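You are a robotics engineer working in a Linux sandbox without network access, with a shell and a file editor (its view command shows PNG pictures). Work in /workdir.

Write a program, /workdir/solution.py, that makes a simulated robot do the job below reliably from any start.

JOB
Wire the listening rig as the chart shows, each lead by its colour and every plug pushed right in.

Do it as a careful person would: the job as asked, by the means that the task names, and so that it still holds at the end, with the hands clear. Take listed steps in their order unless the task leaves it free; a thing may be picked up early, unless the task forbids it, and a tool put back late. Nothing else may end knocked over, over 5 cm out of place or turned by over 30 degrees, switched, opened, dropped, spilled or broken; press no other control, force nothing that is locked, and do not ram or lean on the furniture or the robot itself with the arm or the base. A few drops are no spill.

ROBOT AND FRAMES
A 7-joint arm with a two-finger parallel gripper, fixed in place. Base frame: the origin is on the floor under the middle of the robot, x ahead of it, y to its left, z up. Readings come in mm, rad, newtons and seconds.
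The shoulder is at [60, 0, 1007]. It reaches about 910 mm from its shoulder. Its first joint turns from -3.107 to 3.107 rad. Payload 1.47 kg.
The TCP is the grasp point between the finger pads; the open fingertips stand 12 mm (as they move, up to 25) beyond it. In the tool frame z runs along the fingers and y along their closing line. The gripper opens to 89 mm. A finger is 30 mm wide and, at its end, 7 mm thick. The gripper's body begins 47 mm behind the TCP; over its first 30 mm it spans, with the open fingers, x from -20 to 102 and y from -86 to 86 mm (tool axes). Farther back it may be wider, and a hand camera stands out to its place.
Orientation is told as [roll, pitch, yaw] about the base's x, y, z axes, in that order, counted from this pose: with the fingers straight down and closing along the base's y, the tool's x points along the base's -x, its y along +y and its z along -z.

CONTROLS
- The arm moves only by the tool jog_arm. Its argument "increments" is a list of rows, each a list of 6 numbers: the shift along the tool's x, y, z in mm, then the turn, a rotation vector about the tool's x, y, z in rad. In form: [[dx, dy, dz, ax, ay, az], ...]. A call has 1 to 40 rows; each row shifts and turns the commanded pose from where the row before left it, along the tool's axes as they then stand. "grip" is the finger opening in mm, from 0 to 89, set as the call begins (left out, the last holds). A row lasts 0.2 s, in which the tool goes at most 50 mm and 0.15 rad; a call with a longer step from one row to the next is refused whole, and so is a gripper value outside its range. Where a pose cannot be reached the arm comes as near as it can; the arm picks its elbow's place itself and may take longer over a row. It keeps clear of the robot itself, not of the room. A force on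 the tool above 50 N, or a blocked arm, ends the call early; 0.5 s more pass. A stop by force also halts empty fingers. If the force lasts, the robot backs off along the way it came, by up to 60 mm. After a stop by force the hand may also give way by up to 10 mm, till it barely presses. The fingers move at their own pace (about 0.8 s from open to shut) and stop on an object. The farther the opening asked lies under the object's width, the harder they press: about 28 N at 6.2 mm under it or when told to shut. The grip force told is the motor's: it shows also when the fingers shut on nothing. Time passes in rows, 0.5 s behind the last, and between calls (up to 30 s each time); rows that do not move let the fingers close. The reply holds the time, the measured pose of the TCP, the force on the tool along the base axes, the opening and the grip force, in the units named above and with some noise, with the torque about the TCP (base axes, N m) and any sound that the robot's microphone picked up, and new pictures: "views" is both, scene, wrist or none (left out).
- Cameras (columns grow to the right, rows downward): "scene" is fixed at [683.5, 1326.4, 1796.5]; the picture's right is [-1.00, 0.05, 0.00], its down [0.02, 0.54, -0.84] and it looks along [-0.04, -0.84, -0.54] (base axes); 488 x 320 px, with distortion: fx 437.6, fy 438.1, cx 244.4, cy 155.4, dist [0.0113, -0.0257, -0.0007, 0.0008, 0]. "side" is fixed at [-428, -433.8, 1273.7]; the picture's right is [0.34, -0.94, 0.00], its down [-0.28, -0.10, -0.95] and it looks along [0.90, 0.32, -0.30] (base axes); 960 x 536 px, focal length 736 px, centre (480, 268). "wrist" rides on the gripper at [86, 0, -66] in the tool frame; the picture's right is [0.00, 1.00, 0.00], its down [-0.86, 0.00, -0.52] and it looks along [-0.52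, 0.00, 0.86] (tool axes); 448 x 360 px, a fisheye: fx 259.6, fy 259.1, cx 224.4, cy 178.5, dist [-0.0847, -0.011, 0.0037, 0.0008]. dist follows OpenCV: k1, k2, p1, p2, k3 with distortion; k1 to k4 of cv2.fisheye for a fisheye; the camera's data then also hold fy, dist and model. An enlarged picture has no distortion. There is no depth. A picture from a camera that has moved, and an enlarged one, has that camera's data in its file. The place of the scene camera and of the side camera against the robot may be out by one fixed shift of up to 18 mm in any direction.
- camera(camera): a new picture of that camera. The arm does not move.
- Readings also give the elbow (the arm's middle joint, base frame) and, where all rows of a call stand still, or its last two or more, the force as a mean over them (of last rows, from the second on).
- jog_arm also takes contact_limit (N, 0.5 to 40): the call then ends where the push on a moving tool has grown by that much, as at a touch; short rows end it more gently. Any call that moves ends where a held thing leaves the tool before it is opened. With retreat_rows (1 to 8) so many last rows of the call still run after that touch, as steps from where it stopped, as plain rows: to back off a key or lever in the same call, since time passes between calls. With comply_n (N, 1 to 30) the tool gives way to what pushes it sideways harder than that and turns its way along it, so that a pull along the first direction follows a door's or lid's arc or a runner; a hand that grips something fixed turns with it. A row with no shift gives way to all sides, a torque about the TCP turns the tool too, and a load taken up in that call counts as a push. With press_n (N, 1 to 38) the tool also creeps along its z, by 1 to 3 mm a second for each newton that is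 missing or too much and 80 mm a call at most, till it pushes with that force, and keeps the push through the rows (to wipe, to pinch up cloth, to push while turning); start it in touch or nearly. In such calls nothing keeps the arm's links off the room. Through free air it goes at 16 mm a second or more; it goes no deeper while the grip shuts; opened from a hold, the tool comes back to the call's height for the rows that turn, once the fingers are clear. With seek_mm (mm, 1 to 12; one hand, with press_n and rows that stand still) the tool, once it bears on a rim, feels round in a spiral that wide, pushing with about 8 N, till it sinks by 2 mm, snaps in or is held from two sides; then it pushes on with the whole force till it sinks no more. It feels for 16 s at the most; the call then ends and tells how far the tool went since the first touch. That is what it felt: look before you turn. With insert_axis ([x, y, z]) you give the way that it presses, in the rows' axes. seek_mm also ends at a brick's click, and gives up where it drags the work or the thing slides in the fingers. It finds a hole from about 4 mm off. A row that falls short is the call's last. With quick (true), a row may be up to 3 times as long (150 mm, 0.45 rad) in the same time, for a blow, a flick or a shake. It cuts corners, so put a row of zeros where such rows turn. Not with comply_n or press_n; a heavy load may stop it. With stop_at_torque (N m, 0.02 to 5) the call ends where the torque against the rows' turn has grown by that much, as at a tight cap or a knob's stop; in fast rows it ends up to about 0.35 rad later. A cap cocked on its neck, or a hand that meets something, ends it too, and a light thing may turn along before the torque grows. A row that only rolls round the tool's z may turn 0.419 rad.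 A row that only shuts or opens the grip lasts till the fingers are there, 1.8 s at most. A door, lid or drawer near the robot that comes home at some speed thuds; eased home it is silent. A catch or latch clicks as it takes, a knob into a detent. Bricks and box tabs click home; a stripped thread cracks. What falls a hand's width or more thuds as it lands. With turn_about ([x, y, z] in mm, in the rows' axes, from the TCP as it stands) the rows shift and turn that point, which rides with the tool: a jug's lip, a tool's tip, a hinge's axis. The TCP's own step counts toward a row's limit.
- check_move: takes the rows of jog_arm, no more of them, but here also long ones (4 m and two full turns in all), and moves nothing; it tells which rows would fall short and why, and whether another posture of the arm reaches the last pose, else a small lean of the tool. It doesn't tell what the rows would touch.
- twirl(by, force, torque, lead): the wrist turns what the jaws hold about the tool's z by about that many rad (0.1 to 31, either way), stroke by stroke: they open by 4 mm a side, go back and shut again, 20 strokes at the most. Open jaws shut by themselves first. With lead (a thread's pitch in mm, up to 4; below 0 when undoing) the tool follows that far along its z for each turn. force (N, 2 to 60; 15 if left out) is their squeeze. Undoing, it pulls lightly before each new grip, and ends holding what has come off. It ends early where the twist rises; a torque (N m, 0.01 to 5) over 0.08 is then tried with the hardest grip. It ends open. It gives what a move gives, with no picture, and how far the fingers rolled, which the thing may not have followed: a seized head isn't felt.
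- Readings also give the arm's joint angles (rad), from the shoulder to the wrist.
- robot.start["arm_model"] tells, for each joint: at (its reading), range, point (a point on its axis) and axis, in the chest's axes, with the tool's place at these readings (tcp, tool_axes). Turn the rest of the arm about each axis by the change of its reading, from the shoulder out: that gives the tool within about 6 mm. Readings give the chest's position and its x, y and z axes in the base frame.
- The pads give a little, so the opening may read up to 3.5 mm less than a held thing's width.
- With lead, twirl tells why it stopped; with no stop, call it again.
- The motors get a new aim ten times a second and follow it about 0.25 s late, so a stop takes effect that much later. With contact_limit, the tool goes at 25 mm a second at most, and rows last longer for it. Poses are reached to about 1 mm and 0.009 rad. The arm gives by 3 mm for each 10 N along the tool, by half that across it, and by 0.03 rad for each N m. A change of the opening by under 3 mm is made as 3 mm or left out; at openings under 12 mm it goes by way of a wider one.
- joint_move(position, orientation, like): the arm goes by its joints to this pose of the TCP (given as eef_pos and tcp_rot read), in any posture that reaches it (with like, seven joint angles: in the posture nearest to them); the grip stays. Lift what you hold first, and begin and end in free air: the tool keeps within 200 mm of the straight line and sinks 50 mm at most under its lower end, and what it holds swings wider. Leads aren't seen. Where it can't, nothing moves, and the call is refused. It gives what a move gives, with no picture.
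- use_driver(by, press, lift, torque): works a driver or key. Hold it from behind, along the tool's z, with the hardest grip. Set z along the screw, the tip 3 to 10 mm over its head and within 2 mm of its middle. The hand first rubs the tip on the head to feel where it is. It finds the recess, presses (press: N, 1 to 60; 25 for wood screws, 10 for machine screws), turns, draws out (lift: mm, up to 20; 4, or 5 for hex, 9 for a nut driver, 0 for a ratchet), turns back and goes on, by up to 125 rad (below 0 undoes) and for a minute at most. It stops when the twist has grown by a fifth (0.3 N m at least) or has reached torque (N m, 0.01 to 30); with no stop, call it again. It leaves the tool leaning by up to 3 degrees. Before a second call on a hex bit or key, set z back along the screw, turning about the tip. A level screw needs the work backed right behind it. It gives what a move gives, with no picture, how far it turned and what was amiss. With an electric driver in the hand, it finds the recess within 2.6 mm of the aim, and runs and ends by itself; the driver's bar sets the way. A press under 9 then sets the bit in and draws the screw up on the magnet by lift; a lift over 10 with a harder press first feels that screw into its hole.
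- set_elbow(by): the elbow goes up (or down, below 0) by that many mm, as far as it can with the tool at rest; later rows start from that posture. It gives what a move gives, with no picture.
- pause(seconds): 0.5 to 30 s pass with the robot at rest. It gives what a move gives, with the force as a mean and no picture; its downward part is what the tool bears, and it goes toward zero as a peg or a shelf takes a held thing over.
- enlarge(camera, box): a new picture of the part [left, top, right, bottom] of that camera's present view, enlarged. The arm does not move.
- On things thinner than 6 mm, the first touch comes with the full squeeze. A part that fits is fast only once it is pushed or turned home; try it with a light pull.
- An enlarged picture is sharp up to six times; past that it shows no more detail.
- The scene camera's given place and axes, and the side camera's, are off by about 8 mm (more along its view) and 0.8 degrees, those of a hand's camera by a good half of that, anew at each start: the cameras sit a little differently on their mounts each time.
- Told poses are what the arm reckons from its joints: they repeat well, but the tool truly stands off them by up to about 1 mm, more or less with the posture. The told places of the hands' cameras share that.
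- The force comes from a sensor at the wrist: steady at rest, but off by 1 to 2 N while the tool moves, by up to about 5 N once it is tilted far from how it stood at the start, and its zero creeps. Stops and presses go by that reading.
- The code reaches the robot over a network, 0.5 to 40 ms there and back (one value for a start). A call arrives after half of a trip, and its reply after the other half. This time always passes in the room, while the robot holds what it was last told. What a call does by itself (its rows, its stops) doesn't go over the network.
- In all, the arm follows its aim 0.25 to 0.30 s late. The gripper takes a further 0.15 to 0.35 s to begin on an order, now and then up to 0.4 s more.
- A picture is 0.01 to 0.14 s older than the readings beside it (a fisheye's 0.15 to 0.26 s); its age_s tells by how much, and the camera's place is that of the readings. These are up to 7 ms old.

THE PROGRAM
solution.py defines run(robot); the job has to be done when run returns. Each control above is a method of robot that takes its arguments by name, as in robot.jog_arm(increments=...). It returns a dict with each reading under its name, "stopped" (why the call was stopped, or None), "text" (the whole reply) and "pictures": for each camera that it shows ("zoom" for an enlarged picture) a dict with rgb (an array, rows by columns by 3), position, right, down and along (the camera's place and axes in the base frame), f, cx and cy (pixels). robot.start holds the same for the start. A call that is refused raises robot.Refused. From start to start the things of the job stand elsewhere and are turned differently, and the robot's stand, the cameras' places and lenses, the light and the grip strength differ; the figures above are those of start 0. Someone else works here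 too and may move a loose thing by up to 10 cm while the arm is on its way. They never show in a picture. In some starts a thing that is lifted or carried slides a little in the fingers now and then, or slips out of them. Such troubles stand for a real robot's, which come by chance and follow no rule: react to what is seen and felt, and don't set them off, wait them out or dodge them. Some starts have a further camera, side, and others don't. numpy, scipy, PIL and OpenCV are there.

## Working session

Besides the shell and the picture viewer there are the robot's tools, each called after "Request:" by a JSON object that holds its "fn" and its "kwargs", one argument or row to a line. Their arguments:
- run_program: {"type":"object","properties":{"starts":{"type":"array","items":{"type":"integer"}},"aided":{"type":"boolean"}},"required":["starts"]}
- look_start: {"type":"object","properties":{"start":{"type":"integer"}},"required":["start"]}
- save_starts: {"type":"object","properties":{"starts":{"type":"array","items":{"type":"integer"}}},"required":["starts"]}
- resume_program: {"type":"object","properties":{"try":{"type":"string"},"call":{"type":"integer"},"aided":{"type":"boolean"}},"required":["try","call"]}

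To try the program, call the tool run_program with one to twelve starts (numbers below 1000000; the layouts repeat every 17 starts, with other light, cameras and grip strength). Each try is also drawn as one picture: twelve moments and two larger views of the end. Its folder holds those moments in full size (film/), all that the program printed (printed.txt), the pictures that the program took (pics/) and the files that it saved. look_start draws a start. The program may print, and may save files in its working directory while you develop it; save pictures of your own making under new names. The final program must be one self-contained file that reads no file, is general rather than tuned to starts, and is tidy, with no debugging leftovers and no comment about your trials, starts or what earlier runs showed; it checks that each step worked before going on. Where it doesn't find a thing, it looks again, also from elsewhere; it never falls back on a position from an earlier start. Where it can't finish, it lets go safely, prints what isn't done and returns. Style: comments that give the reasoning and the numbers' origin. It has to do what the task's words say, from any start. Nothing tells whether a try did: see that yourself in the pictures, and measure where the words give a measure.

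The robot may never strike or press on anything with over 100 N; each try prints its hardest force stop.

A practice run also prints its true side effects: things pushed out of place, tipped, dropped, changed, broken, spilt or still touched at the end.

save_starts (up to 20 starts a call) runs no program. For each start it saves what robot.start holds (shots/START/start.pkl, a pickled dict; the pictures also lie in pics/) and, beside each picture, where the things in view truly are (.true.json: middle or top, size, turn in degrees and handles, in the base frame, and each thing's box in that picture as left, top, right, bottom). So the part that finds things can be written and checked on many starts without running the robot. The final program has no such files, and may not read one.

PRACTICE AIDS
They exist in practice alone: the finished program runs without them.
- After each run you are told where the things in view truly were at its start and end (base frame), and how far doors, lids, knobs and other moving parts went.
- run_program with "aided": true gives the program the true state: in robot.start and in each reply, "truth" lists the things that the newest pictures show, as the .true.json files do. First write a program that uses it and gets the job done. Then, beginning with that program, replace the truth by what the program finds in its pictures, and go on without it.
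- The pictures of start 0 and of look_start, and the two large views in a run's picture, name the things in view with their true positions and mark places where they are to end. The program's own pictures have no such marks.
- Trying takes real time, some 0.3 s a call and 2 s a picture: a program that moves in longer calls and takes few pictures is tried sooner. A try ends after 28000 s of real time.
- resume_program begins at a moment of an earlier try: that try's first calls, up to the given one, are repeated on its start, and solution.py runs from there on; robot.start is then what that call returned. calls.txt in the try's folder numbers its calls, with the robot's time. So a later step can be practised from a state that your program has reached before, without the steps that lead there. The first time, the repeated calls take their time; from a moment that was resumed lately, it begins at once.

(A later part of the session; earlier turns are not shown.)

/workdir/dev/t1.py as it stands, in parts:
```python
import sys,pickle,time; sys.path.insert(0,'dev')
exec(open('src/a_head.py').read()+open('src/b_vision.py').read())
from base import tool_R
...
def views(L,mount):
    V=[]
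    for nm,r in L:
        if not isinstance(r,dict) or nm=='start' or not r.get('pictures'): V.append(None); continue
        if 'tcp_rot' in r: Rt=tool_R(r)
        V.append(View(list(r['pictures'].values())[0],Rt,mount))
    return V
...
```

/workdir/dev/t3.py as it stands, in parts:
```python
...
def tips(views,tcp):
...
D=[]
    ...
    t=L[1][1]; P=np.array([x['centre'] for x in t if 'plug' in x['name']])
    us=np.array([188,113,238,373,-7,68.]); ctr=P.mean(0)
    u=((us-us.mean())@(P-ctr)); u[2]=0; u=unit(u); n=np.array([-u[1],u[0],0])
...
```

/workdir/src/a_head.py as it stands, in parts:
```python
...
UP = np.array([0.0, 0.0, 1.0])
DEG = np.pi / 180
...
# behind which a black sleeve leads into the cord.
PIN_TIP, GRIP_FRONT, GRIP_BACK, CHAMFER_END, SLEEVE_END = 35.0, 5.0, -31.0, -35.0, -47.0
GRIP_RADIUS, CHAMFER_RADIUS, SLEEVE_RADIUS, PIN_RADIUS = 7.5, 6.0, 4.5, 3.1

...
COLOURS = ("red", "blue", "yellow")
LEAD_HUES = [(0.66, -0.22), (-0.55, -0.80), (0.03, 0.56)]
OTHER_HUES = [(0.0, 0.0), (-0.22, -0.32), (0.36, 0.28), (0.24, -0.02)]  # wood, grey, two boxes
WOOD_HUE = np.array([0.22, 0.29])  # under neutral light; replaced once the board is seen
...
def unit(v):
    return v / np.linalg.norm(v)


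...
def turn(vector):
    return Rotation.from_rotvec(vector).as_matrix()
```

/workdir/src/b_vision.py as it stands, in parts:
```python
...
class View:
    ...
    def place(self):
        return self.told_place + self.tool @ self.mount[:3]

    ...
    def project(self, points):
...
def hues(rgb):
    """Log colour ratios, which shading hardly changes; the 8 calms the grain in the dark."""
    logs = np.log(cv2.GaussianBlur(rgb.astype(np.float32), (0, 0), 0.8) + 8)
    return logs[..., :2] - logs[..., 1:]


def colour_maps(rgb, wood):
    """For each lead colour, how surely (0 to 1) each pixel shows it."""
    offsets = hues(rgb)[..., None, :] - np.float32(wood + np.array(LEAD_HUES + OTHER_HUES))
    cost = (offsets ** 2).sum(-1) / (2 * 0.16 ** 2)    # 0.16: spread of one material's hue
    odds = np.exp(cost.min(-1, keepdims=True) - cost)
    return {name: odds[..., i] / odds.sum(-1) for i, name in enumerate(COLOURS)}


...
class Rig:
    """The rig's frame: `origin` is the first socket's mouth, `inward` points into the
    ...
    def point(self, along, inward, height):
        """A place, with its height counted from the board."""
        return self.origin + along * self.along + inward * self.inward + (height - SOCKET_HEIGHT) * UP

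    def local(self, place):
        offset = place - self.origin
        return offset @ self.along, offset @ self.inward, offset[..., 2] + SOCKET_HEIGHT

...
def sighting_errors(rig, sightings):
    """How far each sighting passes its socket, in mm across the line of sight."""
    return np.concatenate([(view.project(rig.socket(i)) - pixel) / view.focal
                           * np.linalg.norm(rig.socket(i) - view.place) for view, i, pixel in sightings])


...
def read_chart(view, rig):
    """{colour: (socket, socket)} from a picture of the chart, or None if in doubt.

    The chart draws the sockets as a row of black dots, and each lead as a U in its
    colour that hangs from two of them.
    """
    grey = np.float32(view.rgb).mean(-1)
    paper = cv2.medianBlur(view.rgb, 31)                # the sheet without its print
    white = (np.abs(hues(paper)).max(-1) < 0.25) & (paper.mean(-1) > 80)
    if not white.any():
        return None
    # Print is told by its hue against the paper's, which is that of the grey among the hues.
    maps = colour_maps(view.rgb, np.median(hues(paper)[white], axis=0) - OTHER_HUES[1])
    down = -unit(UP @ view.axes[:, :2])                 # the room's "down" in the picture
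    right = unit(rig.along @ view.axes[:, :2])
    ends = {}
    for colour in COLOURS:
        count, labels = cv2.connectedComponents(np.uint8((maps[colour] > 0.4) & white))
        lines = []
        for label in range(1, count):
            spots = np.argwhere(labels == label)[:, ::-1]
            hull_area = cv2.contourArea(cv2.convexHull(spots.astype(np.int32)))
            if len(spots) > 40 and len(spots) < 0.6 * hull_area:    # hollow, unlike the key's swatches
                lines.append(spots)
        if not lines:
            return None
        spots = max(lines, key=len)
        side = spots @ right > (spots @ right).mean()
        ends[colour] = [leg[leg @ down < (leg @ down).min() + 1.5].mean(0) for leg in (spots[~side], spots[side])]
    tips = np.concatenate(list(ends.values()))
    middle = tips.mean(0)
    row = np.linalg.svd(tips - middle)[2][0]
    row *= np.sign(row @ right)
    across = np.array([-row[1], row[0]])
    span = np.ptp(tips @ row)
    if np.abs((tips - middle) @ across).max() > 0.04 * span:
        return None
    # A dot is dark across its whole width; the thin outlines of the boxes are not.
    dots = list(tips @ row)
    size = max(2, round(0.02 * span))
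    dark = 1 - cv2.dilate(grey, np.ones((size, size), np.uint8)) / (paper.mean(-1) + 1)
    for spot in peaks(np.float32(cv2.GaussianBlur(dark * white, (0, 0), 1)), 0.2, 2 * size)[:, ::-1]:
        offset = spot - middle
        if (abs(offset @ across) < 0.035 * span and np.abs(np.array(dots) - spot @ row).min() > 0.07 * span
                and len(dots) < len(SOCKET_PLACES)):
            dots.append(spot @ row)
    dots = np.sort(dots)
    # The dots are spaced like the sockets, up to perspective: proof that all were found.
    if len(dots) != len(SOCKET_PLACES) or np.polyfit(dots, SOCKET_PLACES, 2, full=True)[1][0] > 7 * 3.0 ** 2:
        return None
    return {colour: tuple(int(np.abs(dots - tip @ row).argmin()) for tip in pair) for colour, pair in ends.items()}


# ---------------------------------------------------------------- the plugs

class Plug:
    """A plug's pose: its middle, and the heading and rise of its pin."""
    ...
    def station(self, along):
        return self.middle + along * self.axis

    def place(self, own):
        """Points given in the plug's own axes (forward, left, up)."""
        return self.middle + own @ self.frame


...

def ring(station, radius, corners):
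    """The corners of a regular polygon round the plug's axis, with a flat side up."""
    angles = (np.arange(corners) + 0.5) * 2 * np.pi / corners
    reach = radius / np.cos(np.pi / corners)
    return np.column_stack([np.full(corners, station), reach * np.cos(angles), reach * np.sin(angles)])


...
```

```bash
cd /workdir && sed -i 's/us=np.array(\[188,113,238,373,-7,68.\]); ctr=P.mean(0)/us=np.array([113,188,238,373,-7,68.]); ctr=P.mean(0)/' dev/t3.py && python3 dev/t3.py
```

```text
0 [array([120.12, 223.03]), array([337.23, 222.65])] 0.35
2 [array([100.34, 227.77]), array([340.67, 228.15])] 0.0
3 [array([109.49, 229.48]), array([340.72, 229.6 ])] 0.56
4 [array([107.58, 218.37]), array([334.89, 219.34])] 0.61
5 [array([102.94, 230.15]), array([342.01, 230.23])] 0.36
6 [array([113.83, 228.38]), array([326.2 , 227.81])] 0.24
7 [array([114.9 , 227.64]), array([342.55, 224.81])] 0.4
8 [array([111.8, 226. ]), array([325.88, 226.86])] 0.0
9 [array([114.88, 222.6 ]), array([329.44, 222.94])] 0.47
10 [array([104.58, 220.97]), array([331.54, 222.71])] 0.26
11 [array([ 99.65, 215.13]), array([328.94, 216.29])] 0.41
12 [array([109.91, 235.9 ]), array([335.54, 238.16])] 0.52
tip [16.42 47.74  8.99]
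0 [ 0.07 -3.1  -3.51] [-0.1   0.03 -0.47] 0.68 [array([-0.18, -0.29]), array([-0.08,  0.46])]
2 [-5.23  2.73  6.81] [ 0.16 -0.03  0.49] 0.47 [array([0.01, 0.44]), array([ 0.16, -0.38])]
3 [-2.85 -1.53  3.3 ] [-0.39  0.36 -0.52] 0.56 [array([-0.03, -0.02]), array([-0.22, -0.07])]
4 [-3.46  0.65 -0.62] [ 0.03 -0.09 -0.3 ] 0.63 [array([ 0.09, -0.39]), array([-0.12,  0.24])]
5 [-3.49  1.18  7.54] [ 0.34 -0.52  0.39] 0.89 [array([-0.15,  0.04]), array([0.15, 0.2 ])]
6 [ 4.35  1.93 -4.49] [-0.42  0.22  0.25] 0.33 [array([-0.05,  0.24]), array([-0.05, -0.25])]
7 [-1.78 -2.52  1.53] [-0.44  0.05  0.43] 0.4 [array([-0.02, -0.12]), array([-0.19,  0.03])]
8 [ 2.88  3.34 -4.05] [0.48 0.09 0.24] 1.26 [array([ 0.35, -0.34]), array([-0.12, -0.01])]
9 [ 1.1   0.94 -5.52] [0.31 0.53 0.09] 0.51 [array([ 0.14, -0.25]), array([-0.06,  0.12])]
10 [-3.59  4.77 -0.11] [0.45 0.41 0.36] 0.45 [array([-0.05,  0.53]), array([ 0.16, -0.38])]
11 [-5.77  4.79 -0.11] [ 0.   -0.24  0.03] 0.47 [array([-0.14,  0.05]), array([0.12, 0.08])]
12 [2.3  0.79 4.01] [ 0.43  0.22 -0.1 ] 0.34 [array([-0.06,  0.06]), array([ 0.09, -0.  ])]
[-1.29  1.16  0.4   0.07  0.09  0.07] [3.2  2.47 4.19 0.33 0.28 0.33]
free rig
0 [1.3  0.75 0.46] -0.06 [ 0.34 -2.45 -3.45] [ 0.13 -0.12 -0.24] 0.53
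2 [-1.62  0.5   0.33] 0.33 [-5.04  1.76  6.88] [-0.16 -0.15  0.11] 0.38
3 [ 1.03  0.13 -0.57] 0.05 [-2.97 -1.08  3.31] [-0.22  0.42 -0.36] 0.45
4 [-0.12 -0.67 -0.62] 0.03 [-3.71  0.59 -0.7 ] [ 0.01  0.07 -0.32] 0.56
5 [-1.5  -0.65  1.22] 0.52 [-3.26  0.15  7.47] [ 0.02 -0.63 -0.02] 0.69
6 [ 0.1  -0.81  0.11] 0.21 [ 4.23  1.84 -4.59] [-0.42  0.31  0.21] 0.23
7 [ 0.78  0.47 -0.55] 0.16 [-1.84 -2.27  1.59] [-0.32  0.06  0.51] 0.16
8 [-3.19 -0.88 -1.12] 0.82 [ 2.5   1.19 -4.12] [-0.14  0.32 -0.56] 0.84
9 [-0.65  0.14 -0.54] 0.14 [ 0.99  0.52 -5.48] [ 0.18  0.58 -0.06] 0.44
10 [-1.41 -0.18  0.66] 0.41 [-3.39  3.83 -0.15] [ 0.17  0.32 -0.  ] 0.44
11 [ 0.42 -0.59  0.65] -0.04 [-5.72  5.03 -0.19] [ 0.08 -0.25  0.13] 0.38
12 [-0.97  0.14  0.3 ] 0.34 [2.42 0.04 4.05] [ 0.23  0.14 -0.39] 0.24
```

```bash
cd /workdir && cat >> dev/t3.py <<'E'
    if s in (8,5):
        e=sighting_errors(rig,S).reshape(-1,2)
        for k in (7,9,11,13,15): print('   ',k,[(i,tuple(np.round(ee,1))) for (v_,i,p),ee in zip(S,e) if v_ is V[k]].__repr__().replace('np.float64',''),np.array(L[k-1][1]['joint angles']))
E
python3 dev/t3.py | tail -22
```

```text
0 [1.3  0.75 0.46] -0.06 [ 0.34 -2.45 -3.45] [ 0.13 -0.12 -0.24] 0.53
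2 [-1.62  0.5   0.33] 0.33 [-5.04  1.76  6.88] [-0.16 -0.15  0.11] 0.38
3 [ 1.03  0.13 -0.57] 0.05 [-2.97 -1.08  3.31] [-0.22  0.42 -0.36] 0.45
4 [-0.12 -0.67 -0.62] 0.03 [-3.71  0.59 -0.7 ] [ 0.01  0.07 -0.32] 0.56
5 [-1.5  -0.65  1.22] 0.52 [-3.26  0.15  7.47] [ 0.02 -0.63 -0.02] 0.69
    7 [(0, ((-0.4), (-0.0))), (1, ((-0.3), (-0.1))), (2, ((-0.2), (-0.1))), (3, ((-0.1), (-0.1))), (4, ((-0.1), (-0.2))), (5, ((-0.1), (-0.2))), (6, ((-0.1), (-0.3)))] [ 0.25 -0.23  0.24  1.89 -0.55  1.33 -1.76]
    9 [(2, ((0.6), (1.4))), (3, ((0.4), (1.4))), (4, ((0.3), (1.4))), (5, ((0.0), (1.6))), (6, ((-0.4), (1.9)))] [ 0.18  0.32  0.18  1.9  -0.44  1.02 -1.2 ]
    11 [(2, ((0.1), (-1.0))), (3, ((0.2), (-0.7))), (4, ((0.3), (-0.5))), (5, ((0.3), (-0.2)))] [ 0.03 -0.13  0.12  2.53 -0.35  0.5  -2.24]
    13 [] [ 0.02  0.31  0.11  1.94  0.09  0.98 -2.26]
    15 [(1, ((0.0), (-0.4))), (2, ((0.2), (-0.6))), (3, ((0.3), (-0.8))), (4, ((0.4), (-1.0))), (5, ((0.9), (-1.4)))] [ 0.29  0.2  -0.02  2.22 -0.68  0.62 -1.52]
6 [ 0.1  -0.81  0.11] 0.21 [ 4.23  1.84 -4.59] [-0.42  0.31  0.21] 0.23
7 [ 0.78  0.47 -0.55] 0.16 [-1.84 -2.27  1.59] [-0.32  0.06  0.51] 0.16
8 [-3.19 -0.88 -1.12] 0.82 [ 2.5   1.19 -4.12] [-0.14  0.32 -0.56] 0.84
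    7 [(0, ((-1.0), (-0.1))), (1, ((-0.8), (-0.1))), (2, ((-0.7), (-0.1))), (3, ((-0.5), (-0.1))), (4, ((-0.3), (-0.1))), (5, ((-0.1), (-0.1))), (6, ((0.2), (-0.1)))] [-0.41 -0.06 -0.09  1.74 -0.58  1.19 -1.93]
    9 [(1, ((2.1), (1.2))), (2, ((1.3), (1.4))), (3, ((1.0), (1.5))), (4, ((0.6), (1.7))), (5, ((0.2), (2.0)))] [-0.49  0.52 -0.13  1.61 -0.29  1.   -1.5 ]
    11 [(0, ((0.4), (-1.0))), (2, ((0.3), (-0.9))), (3, ((0.3), (-0.8))), (4, ((0.4), (-0.7))), (5, ((0.6), (-0.5)))] [-0.76  0.13 -0.05  2.24 -0.25  0.5  -2.52]
    13 [(2, ((0.2), (-1.6))), (3, ((0.3), (-1.1))), (4, ((0.2), (-0.7)))] [-0.81  0.59  0.01  1.51  0.1   1.14 -2.41]
    15 [(2, ((-0.7), (-0.2))), (3, ((-0.6), (-0.2))), (4, ((-0.5), (-0.2)))] [-0.46  0.4  -0.24  1.97 -0.47  0.55 -1.87]
9 [-0.65  0.14 -0.54] 0.14 [ 0.99  0.52 -5.48] [ 0.18  0.58 -0.06] 0.44
10 [-1.41 -0.18  0.66] 0.41 [-3.39  3.83 -0.15] [ 0.17  0.32 -0.  ] 0.44
11 [ 0.42 -0.59  0.65] -0.04 [-5.72  5.03 -0.19] [ 0.08 -0.25  0.13] 0.38
12 [-0.97  0.14  0.3 ] 0.34 [2.42 0.04 4.05] [ 0.23  0.14 -0.39] 0.24
```

```bash
cd /workdir && python3 - <<'E'
import pickle,cv2,numpy as np
L=pickle.load(open(f'runs/004_start1/log.pkl','rb'))
for i,(nm,r) in enumerate(L):
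    if isinstance(r,dict) and i>17: print(i,nm,r.get('eef_pos'),{k:(v['rgb'].shape,v['f'],v['cx'],v['cy']) for k,v in r.get('pictures',{}).items()})
ims=[]
for i in (22,25,28,29):
    im=list(L[i][1]['pictures'].values())[0]['rgb']; ims.append(cv2.resize(im,(int(im.shape[1]*448/im.shape[0]),448)))
cv2.imwrite('v/a.png',np.hstack(ims)[...,::-1])
E
ls runs/005_start1/pics runs/007_start1/pics | tr '\n' ' '
```

```text
18 pre [473.0, -196.0, 814.4] {'wrist': ((360, 448, 3), 259.6, 224.4, 178.5)}
19 z None {'zoom': ((448, 448, 3), 909.1, 225.3, 295.4)}
20 touch [473.4, -195.4, 782.4] {}
21 up [473.5, -195.6, 784.3] {'wrist': ((360, 448, 3), 259.6, 224.4, 178.5)}
22 z None {'zoom': ((448, 448, 3), 663.4, 225.0, 128.8)}
23 side None {'zoom': ((536, 960, 3), 2819.1, 58.9, -428.8)}
24 grip [473.5, -195.6, 784.3] {'wrist': ((360, 448, 3), 259.6, 224.4, 178.5)}
25 z None {'zoom': ((448, 448, 3), 663.4, 225.0, 128.8)}
26 side None {'zoom': ((536, 960, 3), 2819.1, 58.9, -428.8)}
27 lift [499.7, -205.7, 810.9] {'wrist': ((360, 448, 3), 259.6, 224.4, 178.5)}
28 z None {'zoom': ((448, 448, 3), 637.8, 225.0, 72.0)}
29 z None {'zoom': ((448, 448, 3), 1376.5, 223.0, -168.7)}
30 side None {'zoom': ((536, 960, 3), 2466.7, 61.2, -241.2)}
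runs/005_start1/pics: 000_scene.json 000_scene.png 000_side.json 000_side.png 000_wrist.json 000_wrist.png 031_zoom.json 031_zoom.png 032_zoom.json 032_zoom.png 038_zoom.json 038_zoom.png 048_zoom.json 048_zoom.png 062_zoom.json 062_zoom.png 063_zoom.json 063_zoom.png  runs/007_start1/pics: 054_zoom.json 054_zoom.png 056_zoom.json 056_zoom.png 059_zoom.json 059_zoom.png 061_zoom.json 061_zoom.png 063_zoom.json 063_zoom.png 065_zoom.json 065_zoom.png 067_zoom.json 067_zoom.png 070_zoom.json 070_zoom.png 072_zoom.json 072_zoom.png 074_zoom.json 074_zoom.png 076_zoom.json 076_zoom.png 078_zoom.json 078_zoom.png 081_zoom.json 081_zoom.png 083_zoom.json 083_zoom.png 085_zoom.json 085_zoom.png 086_zoom.json 086_zoom.png 087_wrist.json 087_wrist.png 089_zoom.json 089_zoom.png 090_zoom.json 090_zoom.png 
```

View /workdir/v/a.png

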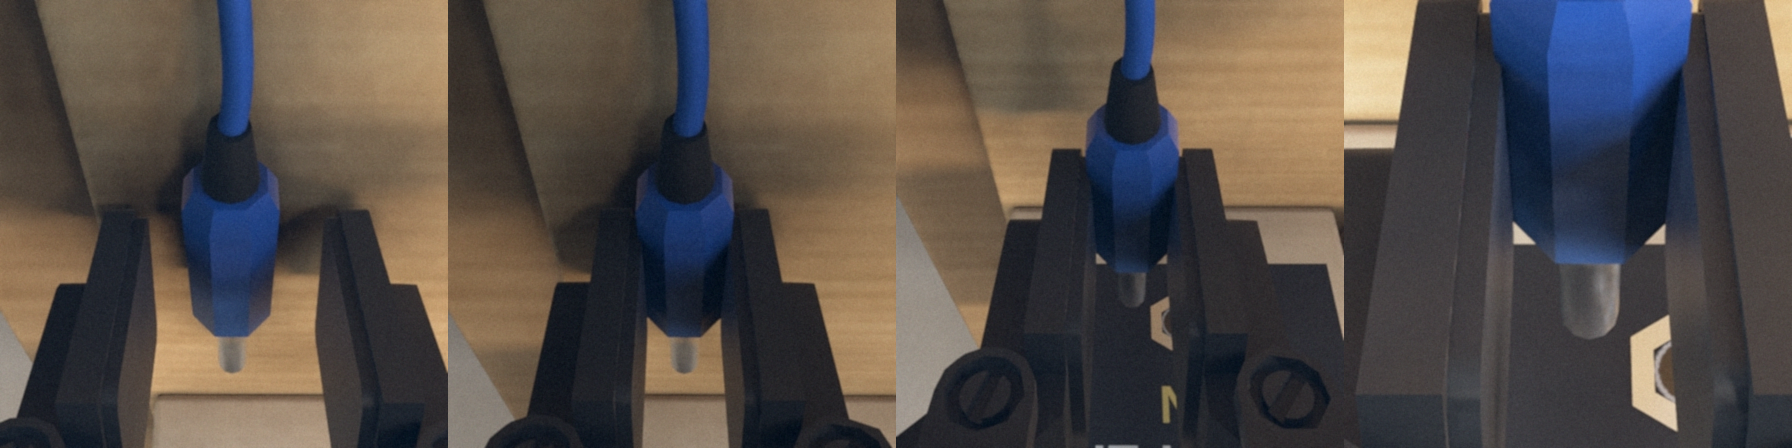

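```bash
cd /workdir && cat > dev/t4.py <<'E'
src=open('dev/t3.py').read().split("print('free rig')")[0]
import io,contextlib
with contextlib.redirect_stdout(io.StringIO()): exec(src)
pickle.dump({d[0]:(d[1].origin,d[1].heading,d[2].copy()) for d in D},open('dev/cal.pkl','wb'))
rows=[]
for d in (D[5],D[6]):
    s,true,mount,S,v,tcp,T,L,V=d; ims=[]
    for i,c,uu in ((17,'yellow',68),(19,'red',188),(21,'blue',238)):
        p=Plug(c,true.point(uu,-74.5,7.5),true.heading); v=V[i]
        im=cv2.resize(v.rgb,None,fx=2,fy=2,interpolation=cv2.INTER_CUBIC)
        tint=colour_maps(v.rgb,WOOD_HUE)[c]
        for st,r,k in ((5,7.5,8),(-31,7.5,8),(-35,6,8),(-35,4.5,16),(-47,3,16),(35,3.1,16)):
            for q in v.project(p.place(ring(st,r,k))): cv2.circle(im,tuple(np.int32(q*2+.5)),1,(0,255,0),-1)
        t=cv2.resize(np.uint8(tint*255),None,fx=2,fy=2)
        ims+=[im[200:890,320:600],np.dstack([t]*3)[200:890,320:600]]
    rows.append(np.hstack(ims))
cv2.imwrite('v/a.png',np.vstack(rows)[...,::-1])
E
python3 dev/t4.py
```

```text
(no output)
```

View /workdir/v/a.png

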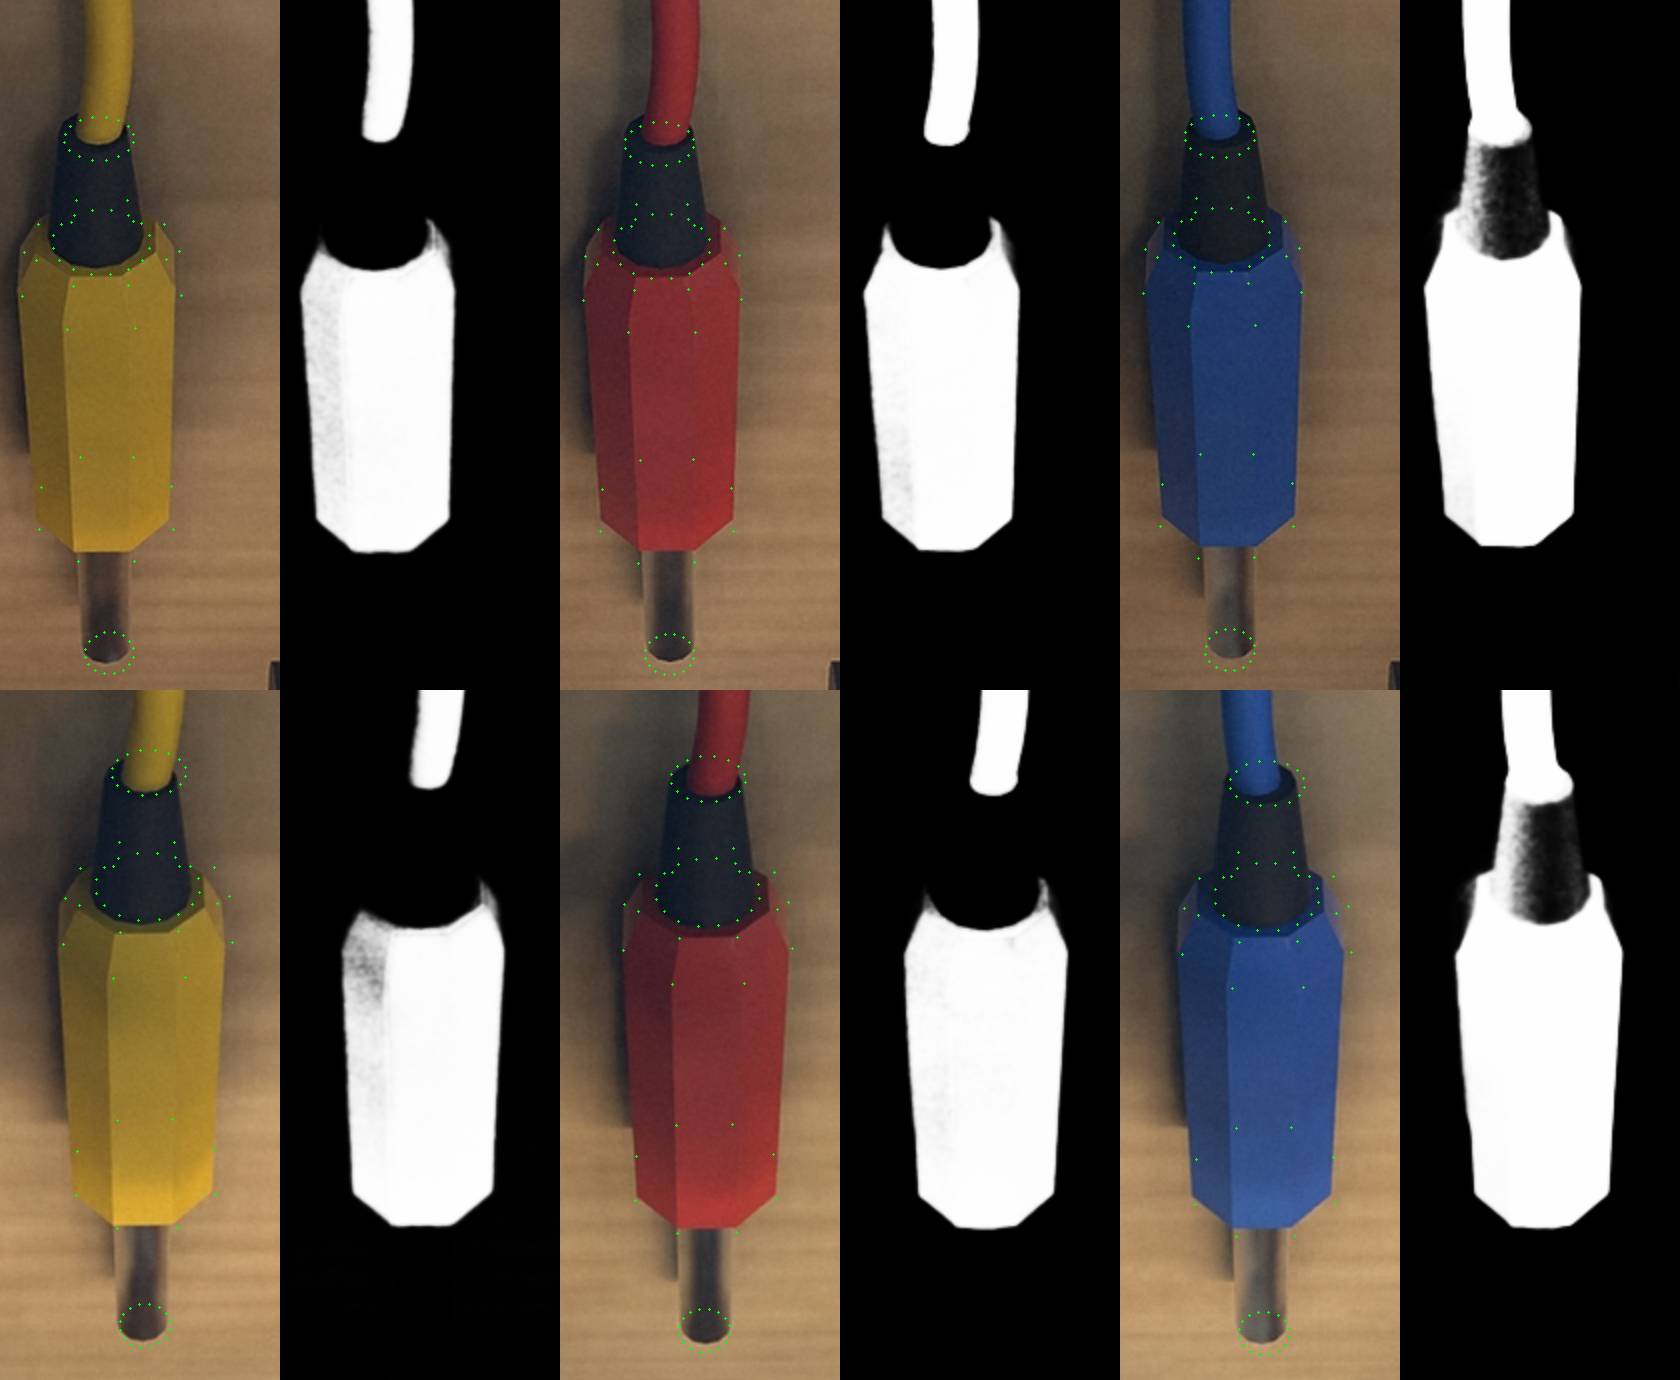

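```bash
cd /workdir && python3 - <<'E'
import numpy as np
cam=np.array([-123,58.7]); g=np.array([-21,0.])
F={'C':(-47,3),'B':(-35,4.5),'A':(5,7.5),'E':(34,2.8)}
def pos(p,x):
    c,s=np.cos(x[2]),np.sin(x[2]); return g+x[:2]+np.array([[c,-s],[s,c]])@(np.array(p)-g)
def meas(x,ks,w):
    o=[]
    for k in ks:
        d=pos(F[k],x)-cam; o.append(np.arctan2(d[1],d[0])*np.linalg.norm(np.array(F[k])-cam)/0.15)
    if w: o.append(np.linalg.norm(pos(F['B'],x)-cam)/w)
    return np.array(o)
for ks,w in (('AB',0),('ABC',0),('ABE',0),('ABCE',0),('AB',1.5),('ABC',1.5),('ABCE',1.5)):
    J=np.array([(meas(e*1e-4,ks,w)-meas(e*0,ks,w))/1e-4 for e in np.eye(3)]).T
    C=np.linalg.inv(J.T@J+np.diag(1/np.array([3,3,0.087])**2))
    h=np.array([0,1,56]); print(ks,w,'t %.2f v %.2f pitch %.2f tipz %.2f'%(C[0,0]**.5,C[1,1]**.5,np.degrees(C[2,2]**.5),(h@C@h)**.5))
E
```

```text
AB 0 t 2.62 v 1.38 pitch 0.88 tipz 0.67
ABC 0 t 2.34 v 1.26 pitch 0.87 tipz 0.53
ABE 0 t 1.94 v 1.03 pitch 0.45 tipz 0.65
ABCE 0 t 1.57 v 0.88 pitch 0.43 tipz 0.51
AB 1.5 t 1.17 v 0.62 pitch 0.49 tipz 0.42
ABC 1.5 t 1.14 v 0.62 pitch 0.48 tipz 0.36
ABCE 1.5 t 1.00 v 0.56 pitch 0.29 tipz 0.34
```

```bash
cd /workdir && python3 - <<'E'
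s=open('src/b_vision.py').read()
i=s.index('def ring(')
s=s[:i]+'''def ring(station, radius, corners, roll=0.0):
    """The corners of a regular polygon round the plug's axis, a flat side up but for `roll`."""
    angles = (np.arange(corners) + 0.5) * 2 * np.pi / corners + roll
    reach = radius / np.cos(np.pi / corners)
    return np.column_stack([np.full(corners, station), reach * np.cos(angles), reach * np.sin(angles)])


def grip_outline(view, plug, roll):
    """Points, in the plug's own axes, where its colour ends, and the outward normals in the picture.

    The back's lower facets are left out: they mirror the board and lose their colour.
    """
    corners = np.vstack([ring(GRIP_FRONT, GRIP_RADIUS, 8, roll), ring(GRIP_BACK, GRIP_RADIUS, 8, roll)])
    hull = corners[cv2.convexHull(np.float32(view.project(plug.place(corners))), returnPoints=False).ravel()]
    edges = [(a, b, 1) for a, b in zip(hull, np.roll(hull, -1, axis=0)) if max(a[0], b[0]) == GRIP_FRONT]
    # Seen from behind, the top of the sleeve's foot shows against the grip's back face.
    foot = ring(SLEEVE_FOOT, SLEEVE_RADIUS, 16)[:8]
    edges += [(a, b, -1) for a, b in zip(foot, foot[1:])]
    points, normals = [], []
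    for a, b, sign in edges:
        inside = view.project(plug.station(GRIP_MIDDLE if sign > 0 else SLEEVE_FOOT))
        first, last = view.project(plug.place(np.array([a, b])))
        normal = unit(np.array([last[1] - first[1], first[0] - last[0]]))
        normal *= sign * np.sign(normal @ (first - inside))
        count = int(np.clip(np.linalg.norm(b - a) / 0.6, 1, 16))
        points += [a + (b - a) * (k + 0.5) / count for k in range(count)]
        normals += [normal] * count
    return np.array(points), np.array(normals)


def fit_plug(view, guess, wood, spread):
    """The plug's pose from its grip's outline, and the share of that outline that fits.

    `spread` tells how far the truth may lie from `guess`: forward, to the left, up,
    in heading and in rise.
    """
    # 1 on the plug's colour, and about 0 on wood, metal and black alike.
    neutral = (np.array(OTHER_HUES[0]) + OTHER_HUES[1]) / 2
    own = LEAD_HUES[COLOURS.index(guess.colour)] - neutral
    tint = np.float32((hues(view.rgb) - wood - neutral) @ own / (own @ own))
    per_mm = view.focal[0] / np.linalg.norm(guess.station(GRIP_MIDDLE) - view.place)
    spread = np.append(spread, 15 * DEG)                # the roll

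    def posed(x):
        x = x * spread
        plug = Plug(guess.colour, guess.station(GRIP_MIDDLE) + x[:3] @ guess.frame,
                    guess.heading + x[3], guess.rise + x[4])
        return Plug(guess.colour, plug.station(-GRIP_MIDDLE), plug.heading, plug.rise)

    x = np.zeros(6)
    for reach in (6.0, 4.0, 2.0, 1.0, 1.0):
        roll = x[5] * spread[5]
        points, normals = grip_outline(view, posed(x), roll)
        pixels = view.project(posed(x).place(points))
        steps = np.arange(-reach * per_mm - 4, reach * per_mm + 4.1, 0.25)
        track = np.float32(pixels[:, None] + steps[None, :, None] * normals[:, None])
        profile = cv2.remap(tint, track[..., 0], track[..., 1], cv2.INTER_LINEAR, borderMode=cv2.BORDER_REPLICATE)
        # The edge is where the colour falls most from the 4 pixels inside to the 4 outside.
        sums = np.cumsum(profile, axis=1)
        fall = (2 * sums[:, 16:-16] - sums[:, :-32] - sums[:, 32:]) / 16
        edge = pixels + (steps[16:-16][fall.argmax(1)] + 0.125)[:, None] * normals
        clear = fall.max(1) > 0.15

        def gaps(x):
            rolled = points @ turn([x[5] * spread[5] - roll, 0, 0]).T
            return ((view.project(posed(x).place(rolled)) - edge) * normals).sum(1)[clear] / per_mm

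        # The arcsinh keeps stray edges from dragging the fit along.
        x = least_squares(lambda x: np.append(np.arcsinh(gaps(x) / (0.15 * reach)) * 0.5, x), x).x
    return posed(x), (np.abs(gaps(x)) < 0.4).sum() / len(points)
'''
open('src/b_vision.py','w').write(s)
s=open('src/a_head.py').read()
s=s.replace('''PIN_TIP, GRIP_FRONT, GRIP_BACK, CHAMFER_END, SLEEVE_END = 35.0, 5.0, -31.0, -35.0, -47.0
GRIP_RADIUS, CHAMFER_RADIUS, SLEEVE_RADIUS, PIN_RADIUS = 7.5, 6.0, 4.5, 3.1''','''PIN_TIP, GRIP_FRONT, GRIP_MIDDLE, GRIP_BACK, SLEEVE_FOOT = 35.0, 5.0, -15.0, -31.0, -35.0
GRIP_RADIUS, SLEEVE_RADIUS = 7.5, 4.5''')
open('src/a_head.py','w').write(s)
E
cat > dev/t5.py <<'E'
exec(open('dev/t1.py').read().split("if __name__")[0])
cal=pickle.load(open('dev/cal.pkl','rb'))
data=[]
for s,(o,h,mount) in cal.items():
    L=pickle.load(open(f'runs/009_start{s}/log.pkl','rb')); true=Rig(o,h); V=views(L,mount)
    for i,c,uu in ((17,'yellow',68),(19,'red',188),(21,'blue',238)): data.append((s,true,V[i],c,uu))
def trial(spread):
    R=[]
    for s,rig,v,c,uu in data:
        p,sh=fit_plug(v,Plug(c,rig.point(uu+2,-72,7.5),rig.heading+0.05),WOOD_HUE,np.array(spread))
        R.append([*(np.array(rig.local(p.middle))-[uu,-74.5,7.5]),(p.heading-rig.heading)/DEG,p.rise/DEG,sh])
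    R=np.array(R)
    for k in range(3): print(('yellow','red','blue')[k],R[k::3].mean(0),R[k::3].std(0))
t0=time.time()
for gf,sf,sr,gr in ((5,-35,4.5,7.5),(4.5,-35,4.5,7.4),(4.5,-35,4.5,7.2)):
    GRIP_FRONT,SLEEVE_FOOT,SLEEVE_RADIUS,GRIP_RADIUS=gf,sf,sr,gr; print(gf,sf,sr,gr)
    trial([5,5,5,0.2,0.2]); trial([5,5,0.1,0.2,0.002])
print(time.time()-t0)
E
python3 dev/t5.py
```

```text
5 -35 4.5 7.5
yellow [-0.07  0.74 -1.32  0.03 -0.43  1.  ] [0.72 0.77 0.57 0.12 0.12 0.  ]
red [-0.23  0.84 -1.65  0.04 -0.36  1.  ] [0.61 0.72 0.38 0.13 0.11 0.  ]
blue [-0.13  0.08 -0.98  0.05 -0.72  1.  ] [0.72 0.55 0.39 0.13 0.18 0.01]
yellow [-0.1  -0.76 -0.08  0.06 -0.08  0.92] [0.74 0.76 0.01 0.12 0.01 0.05]
red [-0.28 -1.08 -0.08  0.07 -0.08  0.9 ] [0.62 0.66 0.   0.14 0.   0.03]
blue [-0.14 -0.98 -0.07  0.11 -0.09  0.9 ] [0.73 0.54 0.01 0.14 0.01 0.03]
4.5 -35 4.5 7.4
yellow [-0.13 -0.39  0.02  0.07 -0.31  1.  ] [0.74 0.76 0.53 0.11 0.15 0.  ]
red [-0.26 -0.3  -0.3   0.06 -0.25  1.  ] [0.63 0.71 0.35 0.13 0.1  0.  ]
blue [-0.15 -1.03  0.34  0.06 -0.61  1.  ] [0.74 0.52 0.37 0.14 0.16 0.01]
yellow [-0.11 -0.28 -0.03  0.09 -0.03  1.  ] [0.75 0.72 0.04 0.13 0.05 0.  ]
red [-0.25 -0.55 -0.04  0.06 -0.05  1.  ] [0.63 0.62 0.02 0.13 0.02 0.  ]
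blue [-0.2  -0.47 -0.02  0.14 -0.03  0.99] [0.76 0.5  0.03 0.12 0.03 0.01]
4.5 -35 4.5 7.2
yellow [-0.2  -3.05  2.26  0.09 -1.35  1.  ] [0.79 0.65 0.51 0.11 0.22 0.  ]
red [-0.34 -3.04  2.01  0.1  -1.35  0.99] [0.69 0.64 0.27 0.11 0.16 0.01]
blue [-0.25 -3.86  2.71  0.11 -1.74  0.99] [0.8  0.59 0.37 0.13 0.15 0.01]
yellow [-0.15 -0.15  0.03  0.17  0.03  0.99] [0.75 0.72 0.03 0.08 0.04 0.03]
red [-0.32 -0.41  0.02  0.18  0.01  1.  ] [0.67 0.61 0.02 0.09 0.03 0.01]
blue [-0.21 -0.33  0.03  0.17  0.02  0.97] [0.76 0.48 0.02 0.12 0.03 0.04]
10.985223293304443
```

```bash
cd /workdir && sed -i 's/= 35.0, 5.0, -15.0, -31.0, -35.0/= 34.5, 4.6, -15.0, -31.0, -35.0/; s/^GRIP_RADIUS, SLEEVE_RADIUS = 7.5, 4.5/GRIP_RADIUS, SLEEVE_RADIUS = 7.4, 4.5/' src/a_head.py && cat > dev/t6.py <<'E'
exec(open('dev/t1.py').read().split("if __name__")[0])
cal=pickle.load(open('dev/cal.pkl','rb'))
ims=[]
for s,(o,h,mount) in cal.items():
    L=pickle.load(open(f'runs/009_start{s}/log.pkl','rb')); true=Rig(o,h); V=views(L,mount)
    view=V[7]
    paper = cv2.medianBlur(view.rgb, 31)
    white = (np.abs(hues(paper)).max(-1) < 0.25) & (paper.mean(-1) > 80)
    print(s,hues(paper)[250,224],paper[250,224],np.median(hues(paper)[white],axis=0),read_chart(view,true))
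    ims.append(cv2.resize(view.rgb,(300,300),interpolation=cv2.INTER_AREA))
cv2.imwrite('v/a.png',np.vstack([np.hstack(ims[:6]),np.hstack(ims[6:])])[...,::-1])
E
python3 dev/t6.py
```

```text
0 [0.11 0.09] [197 176 160] [0.12 0.1 ] None
2 [0.01 0.01] [181 179 177] [0.02 0.02] None
3 [0.1  0.09] [215 193 176] [0.11 0.09] None
4 [0.05 0.09] [210 200 183] [0.05 0.09] None
5 [0.12 0.11] [188 165 146] [0.13 0.14] None
6 [0.06 0.05] [199 187 177] [0.06 0.06] {'red': (1, 2), 'blue': (3, 6), 'yellow': (4, 5)}
7 [0.04 0.07] [230 220 205] [0.05 0.08] None
8 [0.07 0.11] [211 197 175] [0.07 0.12] None
9 [0.1  0.11] [198 178 159] [0.1  0.12] None
10 [0.08 0.09] [237 218 199] [0.1 0.1] None
11 [0.11 0.07] [208 186 173] [0.11 0.08] None
12 [0.08 0.08] [205 189 173] [0.08 0.09] None
```

View /workdir/v/a.png

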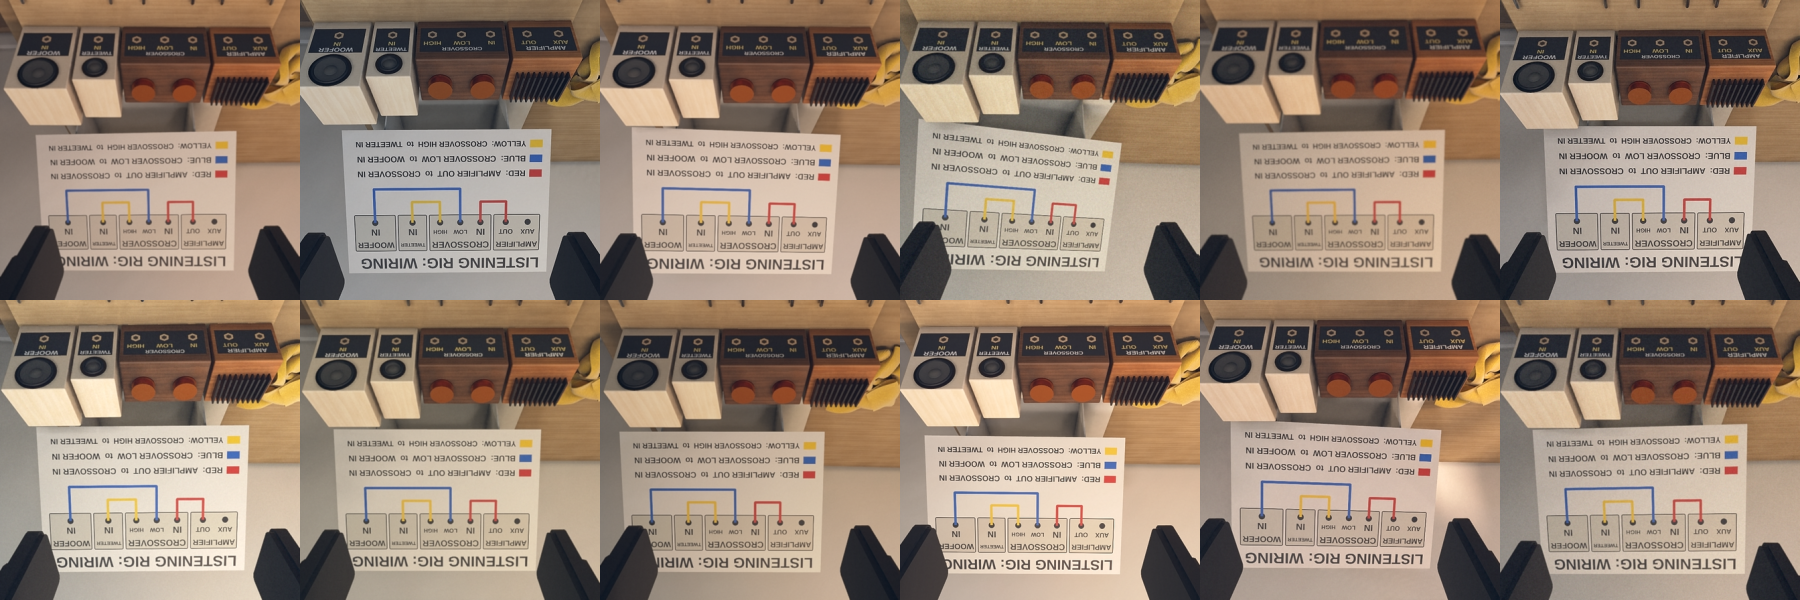

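```bash
cd /workdir && cat > dev/t6.py <<'E'
src=open('src/b_vision.py').read()
src=src.replace("    dots = np.sort(dots)\n","    dots = np.sort(dots); print((dots-dots[0])/np.ptp(dots)*348, span, np.abs((tips - middle) @ across).max()/span)\n").replace("        if not lines:\n","        if not lines:\n            print('no',colour)\n").replace("> 0.04 * span:\n","> 0.04 * span:\n        print('row',tips)\n")
exec(open('dev/t1.py').read().split("if __name__")[0]); exec(src)
cal=pickle.load(open('dev/cal.pkl','rb'))
for s,(o,h,mount) in cal.items():
    L=pickle.load(open(f'runs/009_start{s}/log.pkl','rb')); true=Rig(o,h); V=views(L,mount)
    print(s,read_chart(V[7],true))
E
python3 dev/t6.py
```

```text
no red
0 None
row [[307.   328.5 ]
 [269.   329.25]
 [239.   331.38]
 [111.78 332.44]
 [182.   301.  ]
 [167.   326.5 ]]
2 None
no yellow
3 None
no yellow
4 None
no red
5 None
[  0.    49.78 107.71 153.07 199.54 262.58 348.  ] 198.69007177550301 0.011091896197335445
6 {'red': (1, 2), 'blue': (3, 6), 'yellow': (4, 5)}
no yellow
7 None
no red
8 None
no yellow
9 None
row [[270.33 334.33]
 [233.67 334.33]
 [205.   335.38]
 [ 82.22 335.44]
 [176.   318.5 ]
 [136.   331.5 ]]
10 None
no yellow
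11 None
no yellow
12 None
```

```bash
cd /workdir && python3 - <<'E'
s=open('src/b_vision.py').read()
old=s[s.index("    if not white.any():"):s.index("    down = -unit(UP @ view")]
s=s.replace(old,"    tint = hues(view.rgb) - hues(paper)\n")
s=s.replace('''    for colour in COLOURS:
        count, labels = cv2.connectedComponents(np.uint8((maps[colour] > 0.4) & white))
''','''    for colour, hue in zip(COLOURS, LEAD_HUES):
        # Thin lines blur into the paper, so the tint's direction counts more than its strength.
        strength = tint @ unit(np.subtract(hue, GREY_HUE))
        inked = white & (strength > 0.15) & (strength > 0.9 * np.linalg.norm(tint, axis=-1))
        count, labels = cv2.connectedComponents(np.uint8(inked))
''')
s=s.replace("neutral = (np.array(OTHER_HUES[0]) + OTHER_HUES[1]) / 2","neutral = np.array(GREY_HUE) / 2")
open('src/b_vision.py','w').write(s)
s=open('src/a_head.py').read()
s=s.replace("OTHER_HUES = [(0.0, 0.0), (-0.22, -0.32), (0.36, 0.28), (0.24, -0.02)]  # wood, grey, two boxes","GREY_HUE = (-0.22, -0.32)\nOTHER_HUES = [(0.0, 0.0), GREY_HUE, (0.36, 0.28), (0.24, -0.02)]  # wood, grey and the two brown boxes")
open('src/a_head.py','w').write(s)
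E
python3 dev/t6.py
```

```text
[  0.    51.64 110.43 156.36 201.8  265.13 348.  ] 186.51043754430344 0.0018137002134996306
0 {'red': (1, 2), 'blue': (3, 6), 'yellow': (4, 5)}
[  0.    51.11 108.36 154.93 200.69 263.82 348.  ] 194.52302546030003 0.004357161015975961
2 {'red': (1, 2), 'blue': (3, 6), 'yellow': (4, 5)}
[  0.    49.32 105.94 151.44 198.1  261.17 348.  ] 195.2797143938035 0.002748759178714871
3 {'red': (1, 2), 'blue': (3, 6), 'yellow': (4, 5)}
[  0.   152.7  187.79 216.66 246.41 288.55 348.  ] 192.58562855257074 0.002112345061511547
4 None
[  0.    51.38 110.1  156.48 201.63 263.91 348.  ] 190.50274192354914 0.0019470648302367024
5 {'red': (1, 2), 'blue': (3, 6), 'yellow': (4, 5)}
[  0.    50.09 107.46 153.73 199.41 262.54 348.  ] 198.18795120846093 0.003485406706631532
6 {'red': (1, 2), 'blue': (3, 6), 'yellow': (4, 5)}
[  0.    50.39 108.33 154.24 200.12 263.32 348.  ] 197.79457416487696 0.0027231645093468535
7 {'red': (1, 2), 'blue': (3, 6), 'yellow': (4, 5)}
[  0.    50.41 108.02 153.55 200.11 262.86 348.  ] 192.8330271222742 0.003501968656146427
8 {'red': (1, 2), 'blue': (3, 6), 'yellow': (4, 5)}
[  0.    50.47 108.07 154.03 200.4  263.32 348.  ] 191.50840660873493 0.004944296085884531
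9 {'red': (1, 2), 'blue': (3, 6), 'yellow': (4, 5)}
[  0.   145.68 184.82 215.82 247.11 289.98 348.  ] 187.49956538928544 0.00376182656737574
10 None
[  0.    47.79 104.46 149.39 195.92 259.96 348.  ] 196.96002838925108 0.005588227383399702
11 {'red': (1, 2), 'blue': (3, 6), 'yellow': (4, 5)}
[  0.    51.6  110.07 156.99 202.34 265.34 348.  ] 199.19688478087903 0.004756018335721988
12 {'red': (1, 2), 'blue': (3, 6), 'yellow': (4, 5)}
```

```bash
cd /workdir && python3 - <<'E'
import numpy as np,itertools
S=np.array([0,50,108,154,200,263,348.])
subs=list(itertools.combinations(range(7),6))
for a in subs: print(a,[round((np.polyfit(S[list(a)],S[list(b)],2,full=True)[1][0]/6)**.5,1) for b in subs])
E
python3 - <<'E'
s=open('/workdir/src/b_vision.py').read()
i=s.index("    # A dot is dark across"); j=s.index("# ---------------------------------------------------------------- the plugs")
s=s[:i]+'''    # The chart is drawn to scale and the sockets are spaced unevenly, so the spacing
    # of the lines' ends tells which sockets they are; a parabola allows for perspective.
    order = np.argsort(tips @ row)
    misfit, sockets = min((np.polyfit(tips[order] @ row, SOCKET_PLACES[list(chosen)], 2, full=True)[1][0], chosen)
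                          for chosen in itertools.combinations(range(len(SOCKET_PLACES)), len(tips)))
    if np.sqrt(misfit / len(tips)) > 1.5:               # a wrong choice is off by 3 mm or more
        return None
    pairs = np.array(sockets)[np.argsort(order)].reshape(-1, 2)
    return {colour: tuple(map(int, pair)) for colour, pair in zip(ends, pairs)}


'''+s[j:]
s=s.replace("    grey = np.float32(view.rgb).mean(-1)\n    paper","    paper")
open('/workdir/src/b_vision.py','w').write(s)
E
sed -i 's|^src=src.replace.*|src=src.replace("    if np.sqrt(misfit","    print(np.sqrt(misfit/6))\\n    if np.sqrt(misfit")|' dev/t6.py; python3 dev/t6.py
```

```text
(0, 1, 2, 3, 4, 5) [np.float64(0.0), np.float64(12.5), np.float64(11.5), np.float64(9.8), np.float64(7.8), np.float64(14.0), np.float64(5.3)]
(0, 1, 2, 3, 4, 6) [np.float64(5.4), np.float64(0.0), np.float64(20.2), np.float64(17.3), np.float64(10.3), np.float64(12.1), np.float64(8.5)]
(0, 1, 2, 3, 5, 6) [np.float64(8.4), np.float64(20.5), np.float64(0.0), np.float64(14.4), np.float64(14.4), np.float64(16.8), np.float64(8.5)]
(0, 1, 2, 4, 5, 6) [np.float64(7.6), np.float64(18.4), np.float64(14.3), np.float64(0.0), np.float64(15.3), np.float64(20.4), np.float64(10.5)]
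(0, 1, 3, 4, 5, 6) [np.float64(5.7), np.float64(12.7), np.float64(13.8), np.float64(14.8), np.float64(0.0), np.float64(19.3), np.float64(9.6)]
(0, 2, 3, 4, 5, 6) [np.float64(10.6), np.float64(10.7), np.float64(14.3), np.float64(19.6), np.float64(19.9), np.float64(0.0), np.float64(5.5)]
(1, 2, 3, 4, 5, 6) [np.float64(4.8), np.float64(11.3), np.float64(10.4), np.float64(13.2), np.float64(13.2), np.float64(8.8), np.float64(0.0)]
0.2838642376503556
0 {'red': (1, 2), 'blue': (3, 6), 'yellow': (4, 5)}
0.27076967530707857
2 {'red': (1, 2), 'blue': (3, 6), 'yellow': (4, 5)}
0.23712629967020296
3 {'red': (1, 2), 'blue': (3, 6), 'yellow': (4, 5)}
0.15404125784227254
4 {'red': (1, 2), 'blue': (3, 6), 'yellow': (4, 5)}
0.2798823107679163
5 {'red': (1, 2), 'blue': (3, 6), 'yellow': (4, 5)}
0.13011267383003927
6 {'red': (1, 2), 'blue': (3, 6), 'yellow': (4, 5)}
0.08269615275249523
7 {'red': (1, 2), 'blue': (3, 6), 'yellow': (4, 5)}
0.1883764097785198
8 {'red': (1, 2), 'blue': (3, 6), 'yellow': (4, 5)}
0.1749882451632027
9 {'red': (1, 2), 'blue': (3, 6), 'yellow': (4, 5)}
0.05794939386824734
10 {'red': (1, 2), 'blue': (3, 6), 'yellow': (4, 5)}
0.18463420807429326
11 {'red': (1, 2), 'blue': (3, 6), 'yellow': (4, 5)}
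0.2676212530826824
12 {'red': (1, 2), 'blue': (3, 6), 'yellow': (4, 5)}
```

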